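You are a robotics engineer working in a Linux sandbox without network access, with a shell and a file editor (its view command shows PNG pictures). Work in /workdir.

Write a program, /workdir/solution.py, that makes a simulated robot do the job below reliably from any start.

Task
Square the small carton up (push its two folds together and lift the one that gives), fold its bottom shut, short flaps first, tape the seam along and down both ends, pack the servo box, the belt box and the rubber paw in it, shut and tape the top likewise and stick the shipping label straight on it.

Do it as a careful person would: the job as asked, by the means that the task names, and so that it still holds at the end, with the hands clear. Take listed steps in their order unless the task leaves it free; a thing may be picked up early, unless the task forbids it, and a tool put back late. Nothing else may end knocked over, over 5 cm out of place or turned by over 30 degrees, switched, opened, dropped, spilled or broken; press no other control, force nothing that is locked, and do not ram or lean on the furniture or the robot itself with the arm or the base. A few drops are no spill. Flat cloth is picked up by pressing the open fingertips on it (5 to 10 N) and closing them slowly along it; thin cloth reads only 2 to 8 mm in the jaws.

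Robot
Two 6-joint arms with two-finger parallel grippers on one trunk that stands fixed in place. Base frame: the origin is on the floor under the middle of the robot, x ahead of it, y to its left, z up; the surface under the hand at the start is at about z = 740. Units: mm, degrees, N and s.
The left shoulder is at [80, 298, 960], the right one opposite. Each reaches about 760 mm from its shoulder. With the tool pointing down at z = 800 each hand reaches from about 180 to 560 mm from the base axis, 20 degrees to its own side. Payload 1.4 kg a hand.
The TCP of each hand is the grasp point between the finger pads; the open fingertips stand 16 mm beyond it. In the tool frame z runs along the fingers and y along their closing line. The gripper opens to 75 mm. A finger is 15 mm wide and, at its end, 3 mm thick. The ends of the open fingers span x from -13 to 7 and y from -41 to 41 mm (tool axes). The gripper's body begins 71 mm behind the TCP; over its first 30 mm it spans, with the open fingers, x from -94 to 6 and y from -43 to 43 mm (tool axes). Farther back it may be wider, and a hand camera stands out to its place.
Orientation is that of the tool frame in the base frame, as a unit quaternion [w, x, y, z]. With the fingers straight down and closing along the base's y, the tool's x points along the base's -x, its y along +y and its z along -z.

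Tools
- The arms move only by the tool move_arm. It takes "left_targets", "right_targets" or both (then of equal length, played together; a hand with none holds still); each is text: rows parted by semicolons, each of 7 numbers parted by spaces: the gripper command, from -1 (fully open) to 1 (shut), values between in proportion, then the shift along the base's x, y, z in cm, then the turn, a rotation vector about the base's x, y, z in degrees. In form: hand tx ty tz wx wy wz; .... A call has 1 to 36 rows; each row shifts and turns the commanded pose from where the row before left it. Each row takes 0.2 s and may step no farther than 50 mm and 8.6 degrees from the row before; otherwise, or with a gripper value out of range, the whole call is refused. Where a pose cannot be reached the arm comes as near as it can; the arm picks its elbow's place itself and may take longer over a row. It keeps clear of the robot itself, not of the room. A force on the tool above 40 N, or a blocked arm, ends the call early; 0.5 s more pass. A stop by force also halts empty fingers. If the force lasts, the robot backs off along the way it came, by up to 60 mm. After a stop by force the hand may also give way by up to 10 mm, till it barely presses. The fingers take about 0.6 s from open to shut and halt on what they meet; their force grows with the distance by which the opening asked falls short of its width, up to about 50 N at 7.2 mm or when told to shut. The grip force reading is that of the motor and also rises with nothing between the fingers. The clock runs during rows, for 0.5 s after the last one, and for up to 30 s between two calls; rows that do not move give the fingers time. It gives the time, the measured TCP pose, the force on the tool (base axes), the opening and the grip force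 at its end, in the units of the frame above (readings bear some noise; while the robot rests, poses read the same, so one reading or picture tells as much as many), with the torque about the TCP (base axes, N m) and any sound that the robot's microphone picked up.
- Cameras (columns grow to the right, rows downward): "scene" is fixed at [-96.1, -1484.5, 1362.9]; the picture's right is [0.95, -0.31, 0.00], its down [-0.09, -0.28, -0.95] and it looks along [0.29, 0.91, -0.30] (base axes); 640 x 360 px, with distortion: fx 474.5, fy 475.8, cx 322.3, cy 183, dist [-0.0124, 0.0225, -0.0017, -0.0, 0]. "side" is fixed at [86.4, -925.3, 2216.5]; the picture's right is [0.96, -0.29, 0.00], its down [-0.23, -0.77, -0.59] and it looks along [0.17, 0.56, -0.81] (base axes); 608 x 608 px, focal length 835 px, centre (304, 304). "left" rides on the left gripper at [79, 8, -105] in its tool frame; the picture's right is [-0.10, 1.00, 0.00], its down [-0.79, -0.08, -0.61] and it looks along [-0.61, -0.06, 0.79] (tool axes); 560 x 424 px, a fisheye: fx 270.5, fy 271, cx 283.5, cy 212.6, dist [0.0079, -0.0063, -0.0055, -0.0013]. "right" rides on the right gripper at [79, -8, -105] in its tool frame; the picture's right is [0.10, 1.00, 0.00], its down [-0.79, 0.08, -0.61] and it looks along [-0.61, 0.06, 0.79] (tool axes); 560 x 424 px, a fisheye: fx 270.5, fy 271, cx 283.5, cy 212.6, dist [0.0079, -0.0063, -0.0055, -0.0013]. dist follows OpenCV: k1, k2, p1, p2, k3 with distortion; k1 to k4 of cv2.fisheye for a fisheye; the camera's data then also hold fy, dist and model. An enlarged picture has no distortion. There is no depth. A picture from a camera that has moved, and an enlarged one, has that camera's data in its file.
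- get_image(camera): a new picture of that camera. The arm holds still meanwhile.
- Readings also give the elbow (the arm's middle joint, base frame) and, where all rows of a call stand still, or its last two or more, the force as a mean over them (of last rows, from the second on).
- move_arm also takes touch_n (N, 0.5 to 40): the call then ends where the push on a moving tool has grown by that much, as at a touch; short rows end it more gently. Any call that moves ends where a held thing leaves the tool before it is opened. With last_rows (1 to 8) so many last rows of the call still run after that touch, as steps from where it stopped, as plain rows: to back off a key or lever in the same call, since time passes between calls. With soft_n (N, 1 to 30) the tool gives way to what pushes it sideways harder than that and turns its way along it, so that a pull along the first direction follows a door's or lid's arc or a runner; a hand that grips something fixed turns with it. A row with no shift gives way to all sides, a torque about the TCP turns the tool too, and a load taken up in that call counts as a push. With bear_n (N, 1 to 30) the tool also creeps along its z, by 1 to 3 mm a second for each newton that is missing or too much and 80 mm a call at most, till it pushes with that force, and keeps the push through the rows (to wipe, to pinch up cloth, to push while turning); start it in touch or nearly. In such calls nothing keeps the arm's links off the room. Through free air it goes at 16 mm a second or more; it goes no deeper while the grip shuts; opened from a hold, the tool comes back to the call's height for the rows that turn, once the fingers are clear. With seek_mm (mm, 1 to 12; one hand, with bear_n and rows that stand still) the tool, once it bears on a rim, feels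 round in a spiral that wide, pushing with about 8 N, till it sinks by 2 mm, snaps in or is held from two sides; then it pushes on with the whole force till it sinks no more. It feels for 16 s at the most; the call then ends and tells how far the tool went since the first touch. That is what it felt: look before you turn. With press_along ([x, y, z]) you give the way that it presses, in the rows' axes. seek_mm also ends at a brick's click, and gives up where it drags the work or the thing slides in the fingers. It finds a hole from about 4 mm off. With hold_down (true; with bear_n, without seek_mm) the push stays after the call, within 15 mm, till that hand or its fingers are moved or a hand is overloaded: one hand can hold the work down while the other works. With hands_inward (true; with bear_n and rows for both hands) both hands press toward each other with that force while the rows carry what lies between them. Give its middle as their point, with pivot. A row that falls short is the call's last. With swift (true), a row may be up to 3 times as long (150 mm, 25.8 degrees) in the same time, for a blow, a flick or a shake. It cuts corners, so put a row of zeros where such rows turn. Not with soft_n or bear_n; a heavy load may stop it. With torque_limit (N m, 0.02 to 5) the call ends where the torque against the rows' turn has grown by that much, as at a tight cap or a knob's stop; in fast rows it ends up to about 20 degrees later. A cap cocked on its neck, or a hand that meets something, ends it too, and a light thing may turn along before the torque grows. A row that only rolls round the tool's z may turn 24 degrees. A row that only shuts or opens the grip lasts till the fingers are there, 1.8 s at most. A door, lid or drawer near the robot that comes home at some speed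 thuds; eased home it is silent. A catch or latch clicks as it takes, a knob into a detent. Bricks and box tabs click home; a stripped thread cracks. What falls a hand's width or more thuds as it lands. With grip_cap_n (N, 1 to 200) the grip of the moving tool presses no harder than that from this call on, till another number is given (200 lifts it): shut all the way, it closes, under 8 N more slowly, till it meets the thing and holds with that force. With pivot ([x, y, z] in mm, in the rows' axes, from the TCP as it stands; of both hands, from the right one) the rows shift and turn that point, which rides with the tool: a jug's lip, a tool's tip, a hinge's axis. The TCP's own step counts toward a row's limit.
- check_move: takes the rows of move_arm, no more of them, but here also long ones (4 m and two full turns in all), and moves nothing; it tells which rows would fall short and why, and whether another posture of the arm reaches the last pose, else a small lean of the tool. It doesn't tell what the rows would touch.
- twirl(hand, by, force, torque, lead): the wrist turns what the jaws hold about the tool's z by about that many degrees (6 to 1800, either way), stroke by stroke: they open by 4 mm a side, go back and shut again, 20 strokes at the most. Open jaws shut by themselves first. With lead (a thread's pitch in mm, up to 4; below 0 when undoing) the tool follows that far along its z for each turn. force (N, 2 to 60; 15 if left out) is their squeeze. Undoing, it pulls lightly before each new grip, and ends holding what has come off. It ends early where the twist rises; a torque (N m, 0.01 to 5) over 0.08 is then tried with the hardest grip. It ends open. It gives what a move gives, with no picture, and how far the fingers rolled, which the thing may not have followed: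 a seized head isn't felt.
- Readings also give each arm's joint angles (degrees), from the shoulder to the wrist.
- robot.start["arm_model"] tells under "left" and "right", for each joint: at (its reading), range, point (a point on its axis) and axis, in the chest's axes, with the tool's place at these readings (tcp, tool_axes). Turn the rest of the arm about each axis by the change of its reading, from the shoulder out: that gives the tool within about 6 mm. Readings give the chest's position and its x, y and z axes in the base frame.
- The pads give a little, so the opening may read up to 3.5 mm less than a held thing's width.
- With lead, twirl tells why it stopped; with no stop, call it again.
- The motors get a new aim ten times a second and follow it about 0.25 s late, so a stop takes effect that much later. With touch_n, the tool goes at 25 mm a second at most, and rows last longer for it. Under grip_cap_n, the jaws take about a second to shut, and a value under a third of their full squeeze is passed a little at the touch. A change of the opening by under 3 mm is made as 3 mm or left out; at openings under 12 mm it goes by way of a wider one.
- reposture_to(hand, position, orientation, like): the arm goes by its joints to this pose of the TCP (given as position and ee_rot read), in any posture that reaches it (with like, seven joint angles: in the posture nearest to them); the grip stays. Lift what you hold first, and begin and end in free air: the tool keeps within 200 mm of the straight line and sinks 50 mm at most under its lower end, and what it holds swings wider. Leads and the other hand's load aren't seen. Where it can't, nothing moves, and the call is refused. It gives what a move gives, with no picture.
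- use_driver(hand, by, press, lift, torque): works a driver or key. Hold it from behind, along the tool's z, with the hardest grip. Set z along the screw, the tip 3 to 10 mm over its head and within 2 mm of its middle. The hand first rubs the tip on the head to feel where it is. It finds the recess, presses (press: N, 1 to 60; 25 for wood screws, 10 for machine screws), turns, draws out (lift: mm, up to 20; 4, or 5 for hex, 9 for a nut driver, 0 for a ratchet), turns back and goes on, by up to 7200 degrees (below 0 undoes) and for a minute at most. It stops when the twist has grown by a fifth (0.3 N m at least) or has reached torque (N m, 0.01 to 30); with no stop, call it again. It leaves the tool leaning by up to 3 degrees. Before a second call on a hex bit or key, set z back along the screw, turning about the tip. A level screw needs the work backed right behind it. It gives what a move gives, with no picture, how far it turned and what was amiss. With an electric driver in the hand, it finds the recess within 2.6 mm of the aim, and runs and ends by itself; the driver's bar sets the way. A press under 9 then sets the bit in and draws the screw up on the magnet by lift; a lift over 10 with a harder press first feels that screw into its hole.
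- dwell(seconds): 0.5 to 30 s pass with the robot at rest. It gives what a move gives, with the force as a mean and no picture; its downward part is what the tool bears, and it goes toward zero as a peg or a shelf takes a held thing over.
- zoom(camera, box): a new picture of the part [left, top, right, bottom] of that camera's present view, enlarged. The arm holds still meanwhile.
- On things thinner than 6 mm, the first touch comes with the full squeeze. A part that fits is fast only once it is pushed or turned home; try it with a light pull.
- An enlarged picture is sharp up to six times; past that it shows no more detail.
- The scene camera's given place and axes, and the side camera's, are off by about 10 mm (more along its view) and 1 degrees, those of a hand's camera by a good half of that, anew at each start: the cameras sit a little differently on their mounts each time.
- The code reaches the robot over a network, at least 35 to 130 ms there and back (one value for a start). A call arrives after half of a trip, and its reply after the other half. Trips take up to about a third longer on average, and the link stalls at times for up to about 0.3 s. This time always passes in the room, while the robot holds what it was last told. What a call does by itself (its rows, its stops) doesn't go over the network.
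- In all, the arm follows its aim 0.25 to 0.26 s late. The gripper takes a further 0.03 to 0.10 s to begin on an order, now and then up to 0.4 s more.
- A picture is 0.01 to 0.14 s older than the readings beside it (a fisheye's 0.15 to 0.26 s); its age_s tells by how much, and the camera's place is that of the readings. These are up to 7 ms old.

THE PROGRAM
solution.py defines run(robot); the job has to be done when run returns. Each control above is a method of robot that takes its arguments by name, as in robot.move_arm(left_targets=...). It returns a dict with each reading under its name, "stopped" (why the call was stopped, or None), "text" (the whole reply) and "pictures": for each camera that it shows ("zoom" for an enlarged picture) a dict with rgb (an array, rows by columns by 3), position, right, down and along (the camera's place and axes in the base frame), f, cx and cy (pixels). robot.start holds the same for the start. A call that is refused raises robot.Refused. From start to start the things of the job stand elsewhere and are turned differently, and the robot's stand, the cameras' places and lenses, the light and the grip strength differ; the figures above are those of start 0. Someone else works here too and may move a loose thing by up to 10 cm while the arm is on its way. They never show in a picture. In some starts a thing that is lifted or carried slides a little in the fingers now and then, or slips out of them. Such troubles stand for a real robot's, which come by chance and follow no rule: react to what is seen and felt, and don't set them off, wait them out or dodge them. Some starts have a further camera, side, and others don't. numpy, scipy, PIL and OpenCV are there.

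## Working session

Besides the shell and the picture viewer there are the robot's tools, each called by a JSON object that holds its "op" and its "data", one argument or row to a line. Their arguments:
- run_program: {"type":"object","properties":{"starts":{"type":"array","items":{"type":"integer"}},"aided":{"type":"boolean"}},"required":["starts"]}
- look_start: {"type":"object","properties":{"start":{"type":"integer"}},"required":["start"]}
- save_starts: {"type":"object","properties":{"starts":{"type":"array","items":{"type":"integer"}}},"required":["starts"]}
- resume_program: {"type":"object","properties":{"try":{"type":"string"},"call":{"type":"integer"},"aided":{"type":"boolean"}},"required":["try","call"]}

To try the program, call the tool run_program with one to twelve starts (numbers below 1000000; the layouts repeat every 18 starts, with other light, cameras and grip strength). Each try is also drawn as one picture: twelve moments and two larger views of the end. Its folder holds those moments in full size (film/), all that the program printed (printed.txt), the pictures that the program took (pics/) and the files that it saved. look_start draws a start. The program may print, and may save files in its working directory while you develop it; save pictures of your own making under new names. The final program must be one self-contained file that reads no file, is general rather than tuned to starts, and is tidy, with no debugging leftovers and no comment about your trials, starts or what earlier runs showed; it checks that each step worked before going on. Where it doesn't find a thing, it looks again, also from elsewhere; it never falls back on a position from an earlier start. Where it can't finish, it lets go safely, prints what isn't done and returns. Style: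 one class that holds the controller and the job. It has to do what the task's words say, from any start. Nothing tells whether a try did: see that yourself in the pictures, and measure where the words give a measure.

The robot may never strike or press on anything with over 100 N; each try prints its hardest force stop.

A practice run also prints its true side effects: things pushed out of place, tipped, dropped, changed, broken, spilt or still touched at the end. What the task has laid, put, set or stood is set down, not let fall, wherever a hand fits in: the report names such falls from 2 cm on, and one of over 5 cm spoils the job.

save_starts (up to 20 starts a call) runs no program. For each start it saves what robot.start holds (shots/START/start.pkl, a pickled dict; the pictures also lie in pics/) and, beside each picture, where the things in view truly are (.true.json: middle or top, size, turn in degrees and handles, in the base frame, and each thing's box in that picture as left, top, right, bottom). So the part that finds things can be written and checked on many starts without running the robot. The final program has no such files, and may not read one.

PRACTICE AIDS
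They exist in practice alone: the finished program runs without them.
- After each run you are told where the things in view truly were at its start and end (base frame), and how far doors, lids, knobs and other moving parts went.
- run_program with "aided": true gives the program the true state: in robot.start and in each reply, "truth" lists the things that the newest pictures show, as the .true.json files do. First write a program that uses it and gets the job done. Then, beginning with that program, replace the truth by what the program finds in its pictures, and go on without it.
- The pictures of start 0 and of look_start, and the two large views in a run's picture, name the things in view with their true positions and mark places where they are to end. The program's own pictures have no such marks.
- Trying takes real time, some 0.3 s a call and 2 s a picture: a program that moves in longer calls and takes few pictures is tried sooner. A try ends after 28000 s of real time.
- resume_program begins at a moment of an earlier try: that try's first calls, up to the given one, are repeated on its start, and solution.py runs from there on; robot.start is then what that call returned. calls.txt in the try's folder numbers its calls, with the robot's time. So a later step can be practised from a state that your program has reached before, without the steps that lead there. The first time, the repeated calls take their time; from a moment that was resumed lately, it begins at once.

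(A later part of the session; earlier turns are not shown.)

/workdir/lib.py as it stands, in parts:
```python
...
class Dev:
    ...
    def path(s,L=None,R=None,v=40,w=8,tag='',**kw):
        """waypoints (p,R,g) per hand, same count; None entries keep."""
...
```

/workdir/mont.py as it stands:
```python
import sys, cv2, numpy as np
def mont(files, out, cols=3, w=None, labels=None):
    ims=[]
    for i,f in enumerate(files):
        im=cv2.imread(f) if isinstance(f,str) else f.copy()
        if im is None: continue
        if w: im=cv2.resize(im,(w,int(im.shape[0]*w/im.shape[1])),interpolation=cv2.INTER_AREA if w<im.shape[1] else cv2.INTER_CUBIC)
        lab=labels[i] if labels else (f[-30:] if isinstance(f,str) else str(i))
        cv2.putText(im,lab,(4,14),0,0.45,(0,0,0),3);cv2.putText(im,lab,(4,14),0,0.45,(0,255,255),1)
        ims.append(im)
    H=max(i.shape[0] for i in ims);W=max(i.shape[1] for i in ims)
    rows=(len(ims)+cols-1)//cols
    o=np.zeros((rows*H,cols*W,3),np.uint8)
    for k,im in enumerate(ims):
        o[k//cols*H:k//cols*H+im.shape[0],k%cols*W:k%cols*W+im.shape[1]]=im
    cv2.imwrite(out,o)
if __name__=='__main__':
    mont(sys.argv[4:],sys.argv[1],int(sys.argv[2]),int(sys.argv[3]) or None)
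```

```bash
cd /workdir && cat > m99.py <<'E'
import glob,sys,os,cv2,re
from mont import mont
def pics(s):
    d=f'runs/099_start{s}'
    return sorted(glob.glob(d+'/pics/*.png'),key=lambda p:(int(os.path.basename(p).split('_')[0]),p))
for s in range(144,154):
    ps=pics(s)
    print(s,' '.join(os.path.basename(p)[:-4].replace('_left','L').replace('_right','R') for p in ps[48:]))
E
python3 m99.py; head -c 1500 runs/099_start145/calls.txt
```

```text
144 321L 322R 333R 335R 337R 349R 402R 406L 407R 409L 411R 428L 429R 450L 451R 464L 465R 478L 479R 481L 484L 488L 504L 507L 508R 511L 514L 532L 535L 536R 539L 543L 560L 563L 564R 576L 577R 607L 608R 627L 628R 651L 652R 667L 668R 687L 688R 707L 708R 718R 720R 723R 737R 739R 743L 744R 746R 758R 769R 771R 774R 784R 835R 839L 840R 842L 844R 846L 862L 863R 868L 904L 905R 907L 909R 923R
145 318L 319R 338L 339R 358L 359R 371R 373R 375R 387R 440R 443L 444R 446L 449R 467L 468R 490L 491R 505L 506R 518L 519R 521L 524L 527L 529L 533L 551L 554L 555R 558L 563L 580L 583L 584R 587L 593L 610L 613L 614R 627L 628R 657L 658R 677L 678R 702L 703R 718L 719R 737L 738R 757L 758R 768R 770R 772R 784R 834R 837L 838R 840L 842R 844L 861L 862R 867L 904L 905R 907L 909R 921R
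146 296L 297R 321L 322R 338L 339R 359L 360R 378L 379R 391R 393R 395R 405R 459R 462L 463R 465L 467R 484L 485R 506L 507R 523L 524R 545L 546R 563L 564R 586L 587R 591R 594L 595R 611L 612R 632L 633R 647L 648R 661L 662R 664L 667L 672L 689L 692L 693R 696L 698L 700L 704L 721L 724L 725R 728L 732L 742L 746L 762L 765L 766R 778L 779R 808L 809R 828L 829R 854L 855R 870L 871R 891L 892R 910L 911R 921R 923R 925R 935R 987R 991L 992R 994L 996R 998L 1014L 1015R 1020L 1056L 1057R 1059L 1061R 1075R
147 320L 321R 331R 333R 335R 347R 399R 402L 403R 405L 407R 425L 426R 447L 448R 462L 463R 475L 476R 478L 482L 486L 502L 506L 507R 511L 515L 532L 535L 536R 540L 545L 562L 565L 566R 579L 580R 610L 611R 631L 632R 655L 656R 672L 673R 693L 694R 714L 715R 725R 727R 729R 740R 792R 795L 796R 798L 800R 802L 819L 820R 825L 861L 862R 864L 866R 880R
148 297L 298R 321L 322R 338L 339R 360L 361R 380L 381R 391R 393R 396R 406R 458R 461L 462R 465L 467R 484L 485R 505L 506R 520L 521R 533L 534R 536L 538L 541L 547L 564L 567L 568R 571L 577L 594L 597L 598R 601L 603L 607L 624L 627L 628R 640L 641R 670L 671R 691L 692R 716L 717R 732L 733R 750L 751R 771L 772R 783R 785R 787R 797R 851R 854L 855R 857L 859R 861L 877L 878R 884L 921L 922R 924L 927R 940R
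149 304L 305R 315R 317R 320R 330R 383R 386L 387R 389L 391R 408L 409R 429L 430R 444L 445R 461L 462R 464L 468L 472L 491L 494L 495R 499L 503L 520L 523L 524R 528L 532L 548L 551L 552R 565L 566R 595L 596R 615L 616R 640L 641R 657L 658R 676L 677R 697L 698R 708R 710R 712R 722R 773R 776L 777R 779L 781R 783L 799L 800R 805L 838L 839R 842L 844R 856R
150 317L 318R 330R 332R 334R 345R 398R 401L 402R 404L 406R 423L 424R 445L 446R 460L 461R 473L 474R 476L 479L 484L 499L 502L 503R 506L 511L 527L 530L 531R 534L 539L 555L 558L 559R 573L 574R 603L 604R 623L 624R 648L 649R 665L 666R 686L 687R 706L 707R 717R 719R 721R 731R 783R 786L 787R 789L 791R 793L 810L 811R 817L 851L 852R 855L 857R 870R
151 309L 310R 322R 324R 327R 337R 390R 393L 394R 396L 398R 415L 416R 437L 438R 453L 454R 466L 467R 469L 472L 477L 494L 497L 498R 502L 507L 524L 527L 528R 532L 537L 553L 556L 557R 571L 572R 601L 602R 621L 622R 645L 646R 662L 663R 682L 683R 702L 703R 714R 716R 718R 730R 781R 784L 785R 787L 789R 791L 808L 809R 814L 848L 849R 851L 853R 866R
152 312L 313R 324R 326R 328R 340R 393R 396L 397R 400L 402R 418L 419R 440L 441R 456L 457R 469L 470R 473L 476L 481L 498L 501L 502R 505L 507L 511L 527L 530L 531R 534L 536L 540L 557L 560L 561R 573L 574R 603L 604R 623L 624R 647L 648R 664L 665R 684L 685R 704L 705R 715R 717R 719R 730R 781R 784L 785R 787L 789R 791L 809L 810R 815L 849L 850R 852L 854R 866R
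153 314L 315R 325R 328R 330R 340R 393R 396L 397R 399L 401R 418L 419R 440L 441R 455L 456R 471L 472R 474L 478L 482L 498L 501L 502R 506L 508L 512L 530L 533L 534R 538L 542L 557L 561L 562R 575L 576R 605L 606R 625L 626R 649L 650R 666L 667R 688L 689R 709L 710R 720R 722R 724R 734R 785R 788L 789R 791L 793R 795L 812L 813R 818L 852L 853R 855L 857R 872R
1 3.0 s move_arm
2 7.6 s move_arm
3 13.4 s move_arm
4 13.5 s get_image
5 17.2 s move_arm
6 17.2 s get_image
7 22.5 s move_arm
8 22.6 s get_image
9 26.2 s move_arm
10 26.3 s get_image
11 31.3 s move_arm
12 31.4 s get_image
13 38.4 s move_arm
14 38.5 s get_image
15 42.1 s move_arm
16 42.2 s get_image
17 45.0 s move_arm
18 45.1 s get_image
19 49.4 s move_arm
20 49.5 s get_image
21 55.1 s move_arm
22 60.9 s move_arm
23 61.0 s get_image
24 64.6 s move_arm
25 64.7 s get_image
26 70.0 s move_arm
27 70.0 s get_image
28 73.7 s move_arm
29 73.8 s get_image
30 78.8 s move_arm
31 78.9 s get_image
32 84.9 s move_arm
33 85.0 s get_image
34 88.6 s move_arm
35 88.7 s get_image
36 91.5 s move_arm
37 91.6 s get_image
38 95.9 s move_arm
39 96.0 s get_image
40 101.6 s move_arm
41 127.9 s move_arm
42 128.0 s get_image
43 136.2 s move_arm
44 138.7 s move_arm
45 138.8 s get_image
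46 138.9 s get_image
47 145.0 s move_arm
48 145.1 s get_image
49 146.8 s move_arm
50 147.6 s move_arm
51 148.4 s move_arm
52 149.4 s move_arm
53 150.4 s move_arm
54 151.4 s move_arm
55 152.6 s move_arm
56 160.5 s move_arm
57 161.3 s move_arm
58 163.3 s move_arm
59 164.9 s move_arm
60 167.3 s move_arm
61 170.7 s move_arm
62 170.8 s get_image
63 177.3 s move_arm
64 182.1 s move_arm
65 183.7 s move_arm
66 184.5 s move_arm
67 185.4 s move_arm
68 192.8 s move_arm
69 193.8 s move_arm
70 194.8 s move_arm
71 195.6 s move_arm
72 198.2 s move_arm
73 200.8 s move_arm
74 201.6 s reposture_to
75 204.6 s move_arm
76 204.7 s get_image
77
```

```bash
cd /workdir && cat > m99.py <<'E'
import glob,sys,os,cv2,re
from mont import mont
T={144:'409L 411R 563L',145:'446L 449R 613L',146:'465L 467R 765L',147:'405L 407R 565L',148:'465L 467R 627L',149:'389L 391R 551L',150:'404L 406R 558L',151:'396L 398R 556L',152:'400L 402R 560L',153:'399L 401R 561L'}
F=[];L=[]
for s,t in T.items():
    for k in t.split():
        f=f'runs/099_start{s}/pics/{k[:-1]}_'+('left' if k[-1]=='L' else 'right')+'.png'
        F.append(cv2.imread(f)[0:260,130:430]);L.append(f'{s} {k}')
mont(F,'v/a.png',6,290,L)
F=[];L=[]
for s in T:
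    ps=sorted(glob.glob(f'runs/099_start{s}/pics/*.png'),key=lambda p:(int(os.path.basename(p).split('_')[0]),p))
    F.append(cv2.imread(ps[-3])[30:240,170:410]);L.append(str(s))
mont(F,'v/b.png',4,440,L)
E
python3 m99.py
```

```text
(no output)
```

View /workdir/v/a.png

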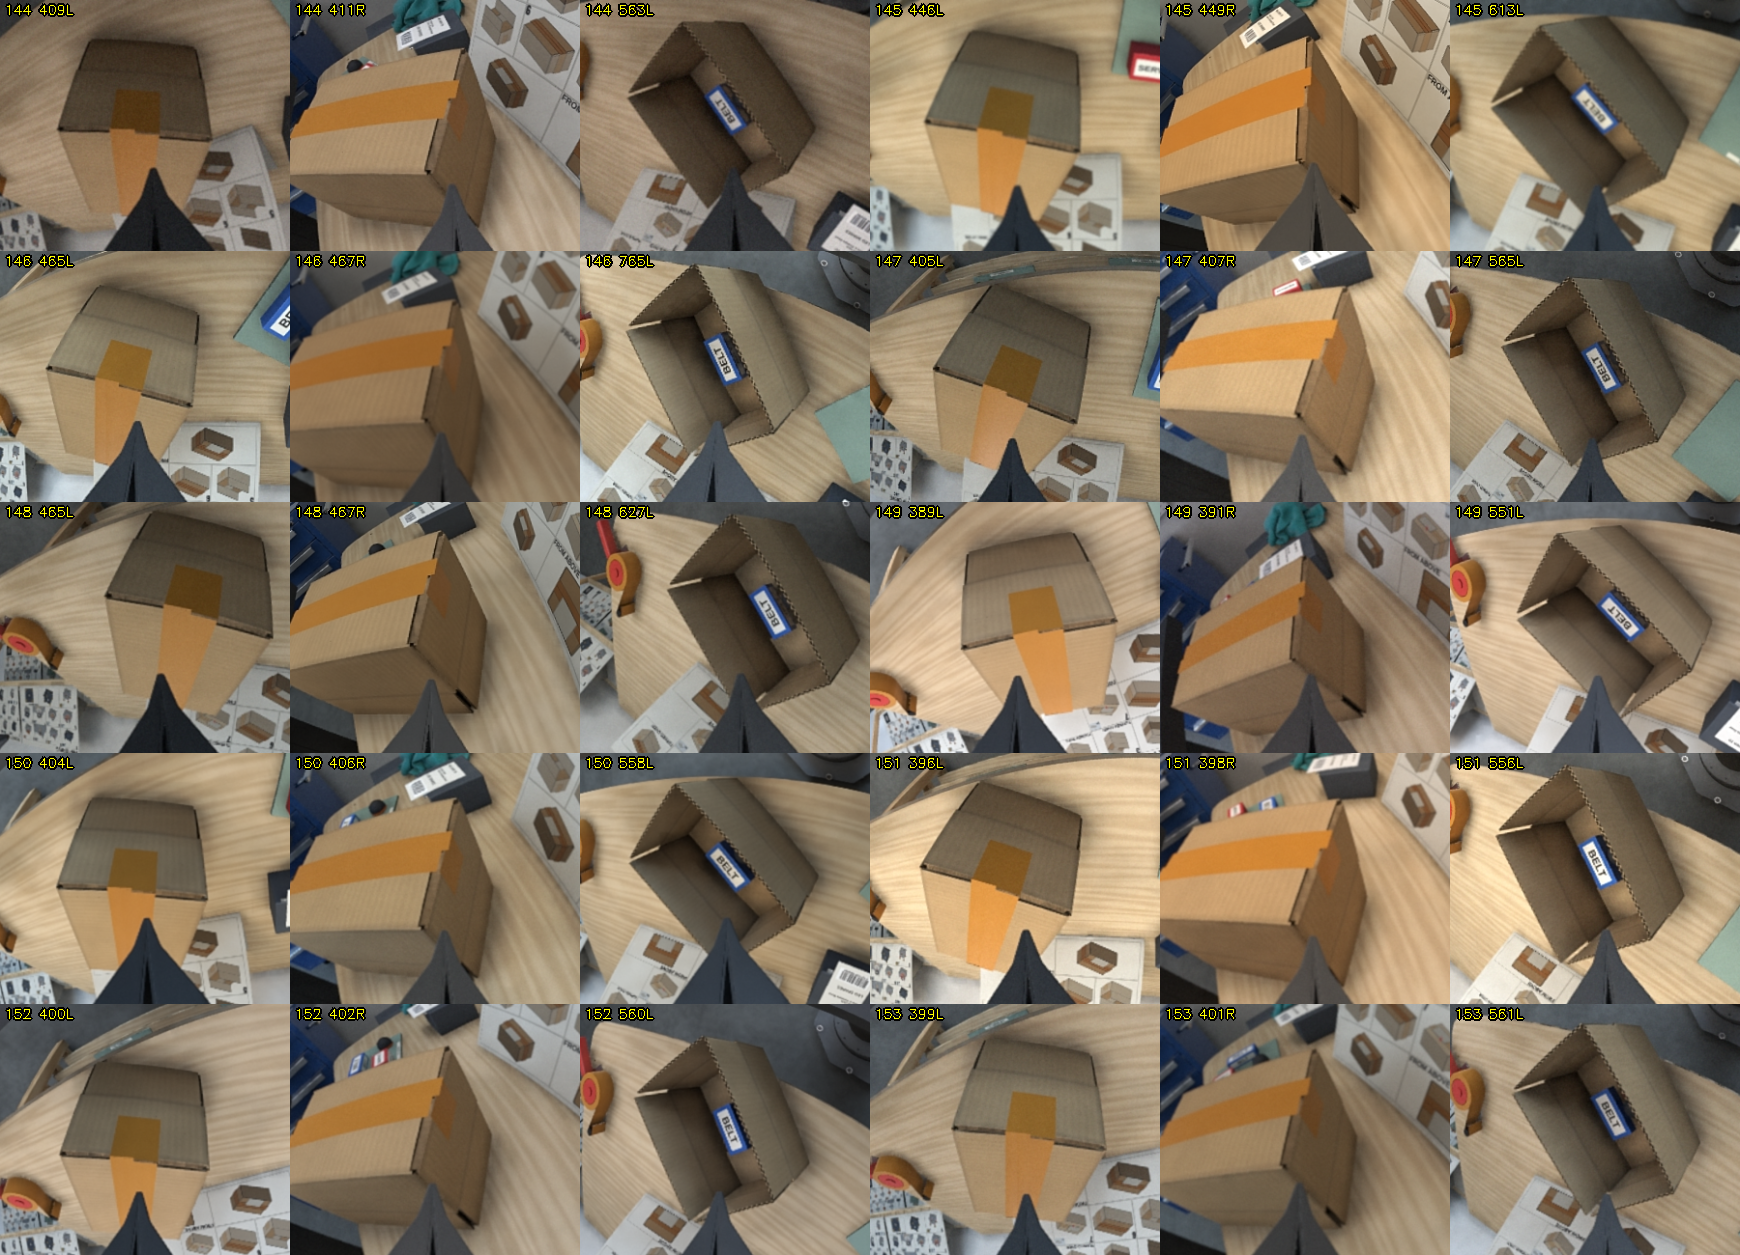

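View /workdir/v/b.png

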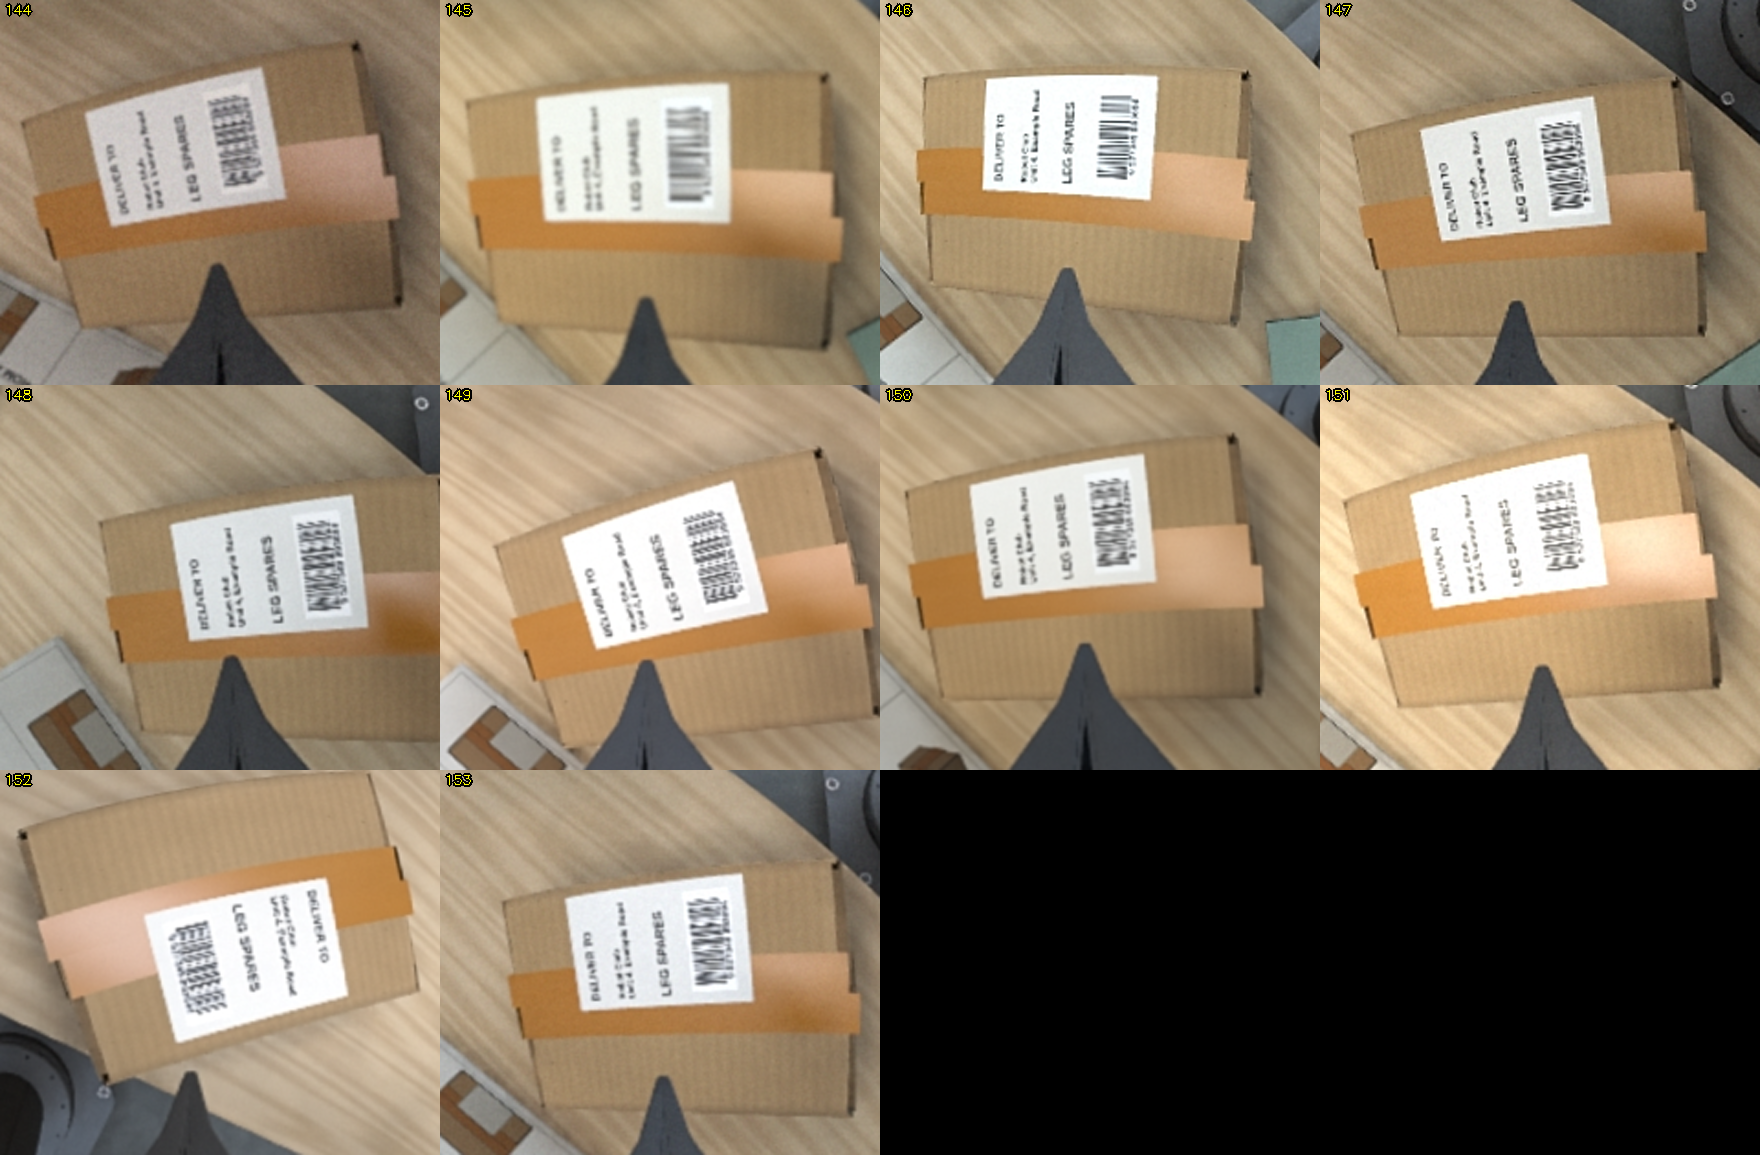

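```bash
cd /workdir && wc -l src/*.py && sed -n 1,330p src/f_job.py
```

```text
    87 src/a_head.py
   299 src/b_math.py
   335 src/c_shapes.py
   329 src/d_arm.py
   268 src/e_see.py
   831 src/f_job.py
  2149 total

    # ------------------------------------------------------------------------------------- the survey and the plan

    def survey(self):
        """Calibrate the arms, map the table, find the carton and the gun, and choose where to work."""
        self.opening = {hand: SHUT for hand in HANDS}
        self.travel(left=HOME, right=HOME)
        views = []
        for hand in HANDS:
            for q in SURVEY_JOINTS:
                self.travel(**{hand: q})
                views.append(self.picture(hand))
            self.travel(**{hand: HOME})
        self.take_stock(views, self.calibrate(views))
        self.see_gun()
        self.see_carton()

    def take_stock(self, views, points):
        tints = self.table_tints(views)
        self.leaflet = self.find_leaflet(points)
        self.gun = self.gun_guesses(views, 0)[0]
        self.map_table(tints)
        card = looks_card(tints).astype(np.float32) * (self.free_room > 0) * (self.edge_room > 0)
        sheet = grid(np.linspace(-175, 175, 15), np.linspace(-114, 114, 11), 0)
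        x, y, yaw = self.climb(lambda places: on_map(card, spread_over(places, sheet)).mean(-1),
                               vec(450, -120, -90), [70, 110, 60], 15, first=3000)
        views = sorted(views, key=lambda view: unit(view.p - vec(x, y, TABLE)) @ view.R[:, 2])[:6]
        fits = [self.fine_fit(views, carton_shape(FLAT), np.r_[x, y, yaw + half_turn, FLAT.wall, FLAT.flaps],
                              [8, 8, 3] + [0] * 5) for half_turn in (0, 180)]
        x, y, yaw = max(fits, key=lambda fit: fit[1])[0][:3]
        self.carton = FLAT._replace(x=x, y=y, yaw=wrap(yaw + 80) - 80)
        self.floor = TABLE + 90
        places = grid(np.arange(405, 475, 5), np.arange(-120, -30, 5))
        shortfall = np.maximum(175 - on_map(self.free_room, places), 0) + np.maximum(135 - on_map(self.edge_room, places), 0)
        self.bench = places[np.argmin(4 * shortfall + norm(places - (425, -70)))]
        places = grid(np.arange(370, 475, 5), np.arange(-120, -30, 5))
        shortfall = np.maximum(158 - on_map(self.free_room, places), 0) + np.maximum(90 - on_map(self.edge_room, places), 0)
        self.dock = places[np.argmin(4 * shortfall + norm(places - (385, -50)))]

    def sheet_room(self, places):
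        """How much room the flat carton has at rows of x, y and yaw, before it meets a thing or tips off the table."""
        return np.minimum(on_map(self.free_room, spread_over(places, SHEET_RIM)).min(-1), on_map(self.edge_room, places) - 105)

    def sheet_cost(self, places):
        """How badly rows of x, y and yaw suit the flat carton for being squared up."""
        ledge, fold, tube = np.moveaxis(spread_over(places, vec([-70, -122, 0], [-185, -60, 0], [-75, 0, 0])), -2, 0)
        return norm(tube[..., :2] - self.bench - (0, 30)) + 3 * np.abs(places[..., 2] + 78) \
            + 6 * np.maximum(22 - self.sheet_room(places), 0) + 6 * np.maximum(20 - on_map(self.edge_room, ledge), 0) \
            + 2 * np.maximum(70 - on_map(self.free_room, fold), 0) + 2 * np.maximum(295 - ledge[..., 0], 0)

    def sheet_way(self):
        """Rows of x, y and yaw along which the flat carton can slide to where it is squared up."""
        places = grid(self.bench[0] + np.arange(-20, 70, 5), self.bench[1] + np.arange(-110, 20, 5), np.arange(-90, -69, 2))
        start, goal = vec(*self.carton[:3]), places[self.sheet_cost(places).argmin()]
        shares = grid(np.linspace(0, 1, 5), np.arange(-80, 81, 10), np.arange(-80, 81, 10))
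        vias = start + shares[:, :1] * (goal - start) + stack(shares[:, 1], shares[:, 2], 0)
        gone = np.linspace(0, 1, 13)[1:, None]
        ways = np.concatenate([start + gone * (vias - start)[:, None], vias[:, None] + gone * (goal - vias)[:, None]], 1)
        length = norm((vias - start) * (1, 1, 3)) + norm((goal - vias) * (1, 1, 3))
        return ways[np.argmin(length + 3 * np.maximum(18 - self.sheet_room(ways), 0).sum(-1) + norm(shares[:, 1:]) / 10)]

    def parking_place(self):
        """Where the gun can lie clear of the work, turned so that the hand can take it with the grip for taping."""
        places = grid(np.arange(320, 480, 10), np.arange(-600, -400, 10), np.arange(10, 70, 5))
        spheres = spread_over(places, GUN_SPHERES[:, :3] * (1, 1, 0))
        swept = spread_over(self.sheet_way()[::-4], SHEET_RIM).reshape(-1, 3)
        from_sheet = (cdist(spheres.reshape(-1, 3), swept).min(-1).reshape(len(places), -1) - GUN_SPHERES[:, 3]).min(-1)
        from_things = (on_map(self.free_room, spheres) - GUN_SPHERES[:, 3]).min(-1)
        margins = [(from_sheet - 50) / 30, (from_things - 15) / 20, (on_map(self.edge_room, spheres[:, 3]) - 45) / 20]
        for held in (TAPE_GRIP, CARRY_GRIPS[0][0]):
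            for grip in np.moveaxis(spread_over(places, local(held, ZERO) + vec(ZERO, 110 * Z)), 1, 0):
                margins.append((inverse('right', Pose(grip, spin(Z, places[:, 2]) @ held.R.T))[1] - 4) / 6)
        return np.r_[places[np.argmax(np.min(margins, 0) + 0.02 * np.minimum(margins, 3).sum(0))], 0]

    # ----------------------------------------------------------------------------------------------- going on safely

    def withdraw(self, *hands, back=35, up=45):
        """Draw hands back along their fingers, and then up."""
        poses = {hand: self.pose(hand) for hand in hands}
        self.lag.update({hand: np.zeros(6) for hand in hands})
        self.drive(15, gain=0, **{hand: [Aim(at(pose, 0, 0, 16 - back) + height * Z, pose.R) for height in (8, up)]
                                  for hand, pose in poses.items()})

    def release(self, hand):
        self.carries(hand, ())
        self.busy[hand], self.opening[hand] = False, min(self.width(hand) + 16, OPEN)
        self.play({hand: [self.read_pose(hand)]}, rest=1, grip_cap_n=200)
        if self.room(hand, self.joints(hand))[[0, -1]].min() < 0:
            self.withdraw(hand, up=70)

    def let_go(self):
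        """After trouble: free the hands. What one of them carries is laid down, or else kept in it."""
        for hand in sorted(HANDS, key=lambda hand: hand in self.held):
            for _ in range(3):
                try:
                    self.held[hand][1]() if hand in self.held else self.release(hand)
                    break
                except (RuntimeError, self.robot.Refused) as trouble:
                    print(f'while letting go: {trouble}')

    def attempt(self, action):
        """Tell whether an action goes through. If it does not, free the hands."""
        try:
            action()
        except (RuntimeError, self.robot.Refused) as trouble:
            print(f'Trouble: {trouble}.')
            self.let_go()
            return False
        return True

    def insist(self, done, act, look=None, tries=3):
        """Act and look again until the work is done."""
        for _ in range(tries):
            if done():
                return
            self.attempt(act)
            if self.held:
                raise RuntimeError('a hand cannot lay down what it holds')
            (look or self.see_carton)()
        if not done():
            raise RuntimeError(f'{tries} tries did not do it')

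    # ------------------------------------------------------------------------------------------------ the tape gun

    def gun_aim(self, held, pose, point=GUN_CENTRE, force=ZERO, borne=1.0, gives=ZERO):
        """The aim that holds the gun turned as the pose, with its `point` at the pose's place, and bears its weight."""
        weight = borne * GUN_WEIGHT * Z
        return Aim(pose.p, pose.R @ held.R.T, at(held, *point), force + weight,
                   np.cross(pose.R @ (GUN_CENTRE - point), weight) / 1000, gives)

    def gun_at(self, held, place, height, borne=1.0):
        frame, grip = gun_frame(*place), local(held, ZERO)
        return self.gun_aim(held, Pose(at(frame, *grip) + height * Z, frame.R), grip, borne=borne)

    def take_gun(self, held, way_back):
        """Grip the gun's handle, after a last look from close by."""
        expected = self.gun
        self.opening['right'] = 62
        self.travel(right=self.gun_at(held, self.gun, 110, 0))
        if not self.fit_gun([self.picture('right')], [self.gun]) or gun_gap(self.gun, expected) > 24:
            raise RuntimeError('the tape gun is no longer where it was')
        self.settle(turn_gain=0.7, right=self.gun_at(held, self.gun, 42, 0))
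        self.lower('right', [self.gun_at(held, self.gun, height, 0) for height in (24, 12)])
        self.settle(step=10, right=self.gun_at(held, self.gun, 0, 0))
        if abs(self.grip('right', SHUT) - 22) > 5:
            raise RuntimeError('the tape gun is not in the jaws')
        self.carries('right', np.c_[at(held, *GUN_SPHERES[:, :3].T), GUN_SPHERES[:, 3]],
                     lambda: self.bring_gun_back(held, way_back))

    def lay_gun(self, held, place):
        """Lower the gun, which is held over its place, till the table bears it, and let go of it."""
        self.drive(7, gain=0, right=[self.gun_at(held, place, 4), self.gun_at(held, place, 0, 0)])
        self.carries('right', ())
        self.gun = place
        self.grip('right', 66)
        self.withdraw('right', back=55, up=60)

    def bring_gun_back(self, held, via):
        """Come down with the gun over a place, and carry it low from there to where it lay."""
        self.travel(right=self.gun_at(held, via, 120))
        self.settle(3, turn_gain=0.7, right=self.gun_at(held, via, 70))
        self.drive(gain=0.7, right=[self.gun_at(held, place, 25) for place in (via, self.gun)])
        self.lay_gun(held, self.gun)

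    def push_gun(self, start, direction, press):
        """Move the gun by a level stroke of the fingertips, which meanwhile press down so hard."""
        outward = unit((start - SHOULDER['right']) * (X + Y))
        R = axes(mix(-Z, outward, 30), -outward)
        self.opening['right'] = 30
        self.travel(right=Aim(start + 80 * Z, R))
        self.settle(3, right=Aim(start + 20 * Z, R))
        self.drive(7, gain=0, right=[Aim(start + gone * direction, R, force=press * (0.7 * np.sign(gone) * direction - Z))
                                     for gone in (0, 10, 50, 95)])
        self.withdraw('right', back=0, up=80)
        self.gun = self.gun + np.r_[60 * direction, 0]

    def turn_gun_over(self):
        """Lift the gun by the end of its handle, so that it swings down in the jaws, and lay it down the other way."""
        def aim(x, z, lean, tilt):
            R = frame.R @ spin(X, tilt) @ axes(mix(-Z, X, lean), X)
            return Aim(at(frame, x, -HANDLE[1], z), R, ZERO, z / 280 * GUN_WEIGHT * Z)
        self.take_gun(SWING_GRIP, self.gun)
        frame = on_table(*self.gun[:3])
        self.carries('right', ())
        self.grip('right', SHUT, grip_cap_n=22)
        self.drive(10, gain=0, right=[aim(*stage) for stage in (
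            (-105, 30, 10, 0), (-90, 160, 20, 11), (-60, 280, 25, 22), (-30, 285, -12, 22), (0, 280, -52, 22),
            (20, 205, -45, 13), (60, 155, -35, 6), (90, 95, -22, 0), (105, 32, -10, 0))])
        self.gun = self.gun + (0, 0, 180, -180)
        self.grip('right', 66, grip_cap_n=200)
        self.withdraw('right', back=55, up=60)

    def shift_gun(self, place):
        """Carry the gun, just clear of the table, toward a place as far as the best grip allows.

        If it has fallen upright or on its wrong side it is first laid right, and if it is out of reach it is drawn nearer.
        """
        frame, roll = gun_frame(*self.gun), self.gun[3]
        if abs(roll) == 90:
            return self.push_gun(at(frame, *HUB + 70 * Z) + 22 * Z, -frame.R[:, 2], 0)
        if gun_gap(self.gun, TURNOVER) < 30:
            return self.turn_gun_over()
        goal = TURNOVER if roll else place

        def course():
            return np.linspace(self.gun, np.r_[goal[:2], self.gun[2] + wrap(goal[2] - self.gun[2]), roll], 9)

        def reach(held):
            margins = [[margin_of('right', self.gun_at(held, row, height)) for height in (0, 70)] for row in course()]
            return np.cumprod(np.min(margins, 1) > 3).sum()

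        def clears_leaflet(held):
            aim = self.gun_at(held, self.gun, 70)
            return box_gap(self.leaflet, *self.spheres('right', inverse('right', Pose(aim.p - aim.R @ aim.tip, aim.R))[0])) > 0
        held = max(CARRY_GRIPS[roll], key=lambda held: (reach(held) > 1 and clears_leaflet(held), reach(held)))
        if reach(held) < 2:
            return self.push_gun(at(frame, *HUB) + 24 * Z, unit((HOIST[:3] - frame.p) * (X + Y)), 10)
        self.take_gun(held, self.gun)
        rows, carton = course()[:max(reach(held), 1)], carton_box(self.carton)
        self.gun_home = self.gun if self.gun_home is None else self.gun_home
        height = 18
        if any(box_gap(carton, at(gun_frame(*row), *GUN_SPHERES[:, :3].T), GUN_SPHERES[:, 3]) < 0 for row in rows[1:]):
            height += 2 * carton.half[2]
            self.travel(left=HOME)
        self.drive(8, gain=0, right=[self.gun_at(held, self.gun, 4), *[self.gun_at(held, row, height) for row in rows]])
        self.lay_gun(held, rows[-1])

    def move_gun(self, place, within):
        self.insist(lambda: gun_gap(self.gun, place) < within, lambda: self.shift_gun(place), self.see_gun, tries=10)

    def park_gun(self):
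        self.park = self.parking_place() if self.park is None else self.park
        self.move_gun(self.park, 20)

    def return_gun(self):
        self.move_gun(self.park if self.gun_home is None else self.gun_home, 28)

    # -------------------------------------------------------------------------------------------- the flat carton

    def drag_sheet(self):
        """Slide the flat carton, or turn it by up to 60 degrees, under the fingertips of both hands."""
        start, way_there = vec(*self.carton[:3]), self.sheet_way()
        places = np.vstack([start, way_there[np.abs(way_there[:, 2] - start[2]) < 60][::-2][::-1]])
        half_way = (start[2] + places[-1, 2]) / 2

        def aim(hand, place, height):
            frame = on_table(place[0], place[1], place[2] - half_way)
            return Aim(at(frame, 0, -SIDE[hand] * 100, height), frame.R @ axes(mix(-Z, X, 25), -X))

        def dragging(hand):
            aims = [aim(hand, place, 8) for place in places]
            pulls = unit(np.diff([step.p for step in aims], axis=0))
            return [step._replace(force=4.2 * pull - 5 * Z, gives=Z) for step, pull in zip(aims, [ZERO, *pulls])]
        self.opening = {hand: OPEN for hand in HANDS}
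        self.travel(**{hand: aim(hand, start, 100) for hand in HANDS})
        # Soft arms that are to press down come toward the trunk until they touch, so they start farther out.
        self.settle(3, turn_gain=0.7, **{hand: aim(hand, start + 9 * X, 26) for hand in HANDS})
        self.drive(7, 3, gain=0.7, **{hand: dragging(hand) for hand in HANDS})
        self.settle(5, 7, **{hand: dragging(hand)[-1] for hand in HANDS})
        self.withdraw(*HANDS, back=0, up=90)
        self.carton = self.carton._replace(x=places[-1, 0], y=places[-1, 1], yaw=places[-1, 2])

    def sheet_misfit(self):
        """How much worse the carton lies than it could, as long as it is flat."""
        return (self.sheet_cost(vec(*self.carton[:3])) - self.sheet_cost(self.sheet_way()[-1])) * (self.carton.wall < 10)

    def lay_out(self):
        allowances = iter((35, 35, 45, 60, 80, 110, 150))
        self.insist(lambda: self.sheet_misfit() < next(allowances), self.drag_sheet, tries=6)

    def open_sheet(self, ledge_height):
        """Hold the lower sheet by the strip that the upper one leaves free, push the other fold in and lift it over."""
        carton = self.carton
        front = on_table(*at(carton_frame(carton), -WIDTH / 2 * cosd(carton.wall), 0, 0)[:2], carton.yaw)
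        holding, lifting = front.R @ axes(vec(0.24, 0.53, -1), -X), front.R @ axes(mix(-Z, -X, 30), -Y)
        low_finger, low = TIP - 39 * np.sign(lifting[2, 1]) * Y, min(ledge_height - 6, 1)

        def lift(x, z, force=ZERO):
            return Aim(at(front, x, -25, z), lifting, low_finger, front.R @ force)

        def swing(first, last, push):
            angles = np.linspace(first, last, 2 + abs(last - first) // 5)
            self.drive(gain=0, right=[lift(108 + radius * cosd(angle), radius * sind(angle) - 3 * cosd(angle),
                                           vec(-push * max(0, 1 - angle / 60), 0, cosd(angle)))
                                      for angle, radius in zip(angles, np.interp(angles, (10, 60), (150, 138)))])

        def expect(wall):
            x, y, _ = at(front, WIDTH / 2 * cosd(wall), 0, 0)
            self.carton = carton._replace(x=x, y=y, wall=wall)
        self.opening = {'left': SHUT, 'right': OPEN}
        self.travel(left=Aim(at(front, 5, -150, 100), holding), right=lift(280, 100))
        self.settle(1.5, left=Aim(at(front, 5, -140, ledge_height + 3), holding), right=lift(276, 6))
        for y in np.linspace(-136, -113, 7):
            self.drive(gain=0.8, left=Aim(at(front, 5, y, ledge_height), holding, gives=front.R[:, 1]))
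        self.drive(4, gain=0, left=Aim(at(front, 5, -113, 3), holding, force=way(front, 0, 1, -8)))
        self.drive(4, gain=0, right=[lift(274, low), lift(258, low, -3 * X)])
        swing(2, 35, 3)
        expect(35)
        if carton.wall > 45 or self.fit_carton([self.picture('left')], search=False) > SURE and self.carton.wall > 24:
            swing(35, 155, 2)
            self.wait(3)
            swing(155, 80, 0)
            expect(88)
        else:
            swing(35, 2, 0)
            expect(FLAT.wall)
        self.drive(15, gain=0, left=[Aim(at(front, 5, y, z), holding) for y, z in ((-116, 16), (-140, 45), (-150, 110))],
                   right=[lift(x, z) for x, z in (((175, 142), (215, 142), (250, 140)) if self.carton.wall > 45 else
                                                  ((250, 20), (250, 60), (250, 110)))])

    def square_up(self):
        """Open the flat carton out. If it is still a little askew after a second push, its flaps will square it."""
        def once():
            nonlocal least
            if self.sheet_misfit() > 150:
                self.lay_out()
            height, least = (9, 76) if self.carton.wall > 45 else (next(heights), 84)
            self.open_sheet(height)
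        heights, least = iter((8, 9.5, 6, 8, 4, 11)), 84
        self.insist(lambda: self.carton.wall > least, once, tries=6)

    # ----------------------------------------------------------------------------------------- handling the carton

    def clasp(self, course, swing, outcome):
        """Squeeze the carton's end walls between one pad of each hand, and take that line through rows of x, y, z and yaw."""
        def aims(x, y, z, yaw, gap=0, squeeze=0):
            frame, result = Pose(vec(x, y, z), spin(Z, yaw)), {}
            for hand in HANDS:
                inward = way(frame, -SIDE[hand], 0, 0)
                R = frame.R @ spin(X, 10 if hand == 'left' else swing) @ axes(mix(-Z, -SIDE[hand] * X, 32), -Y)
```

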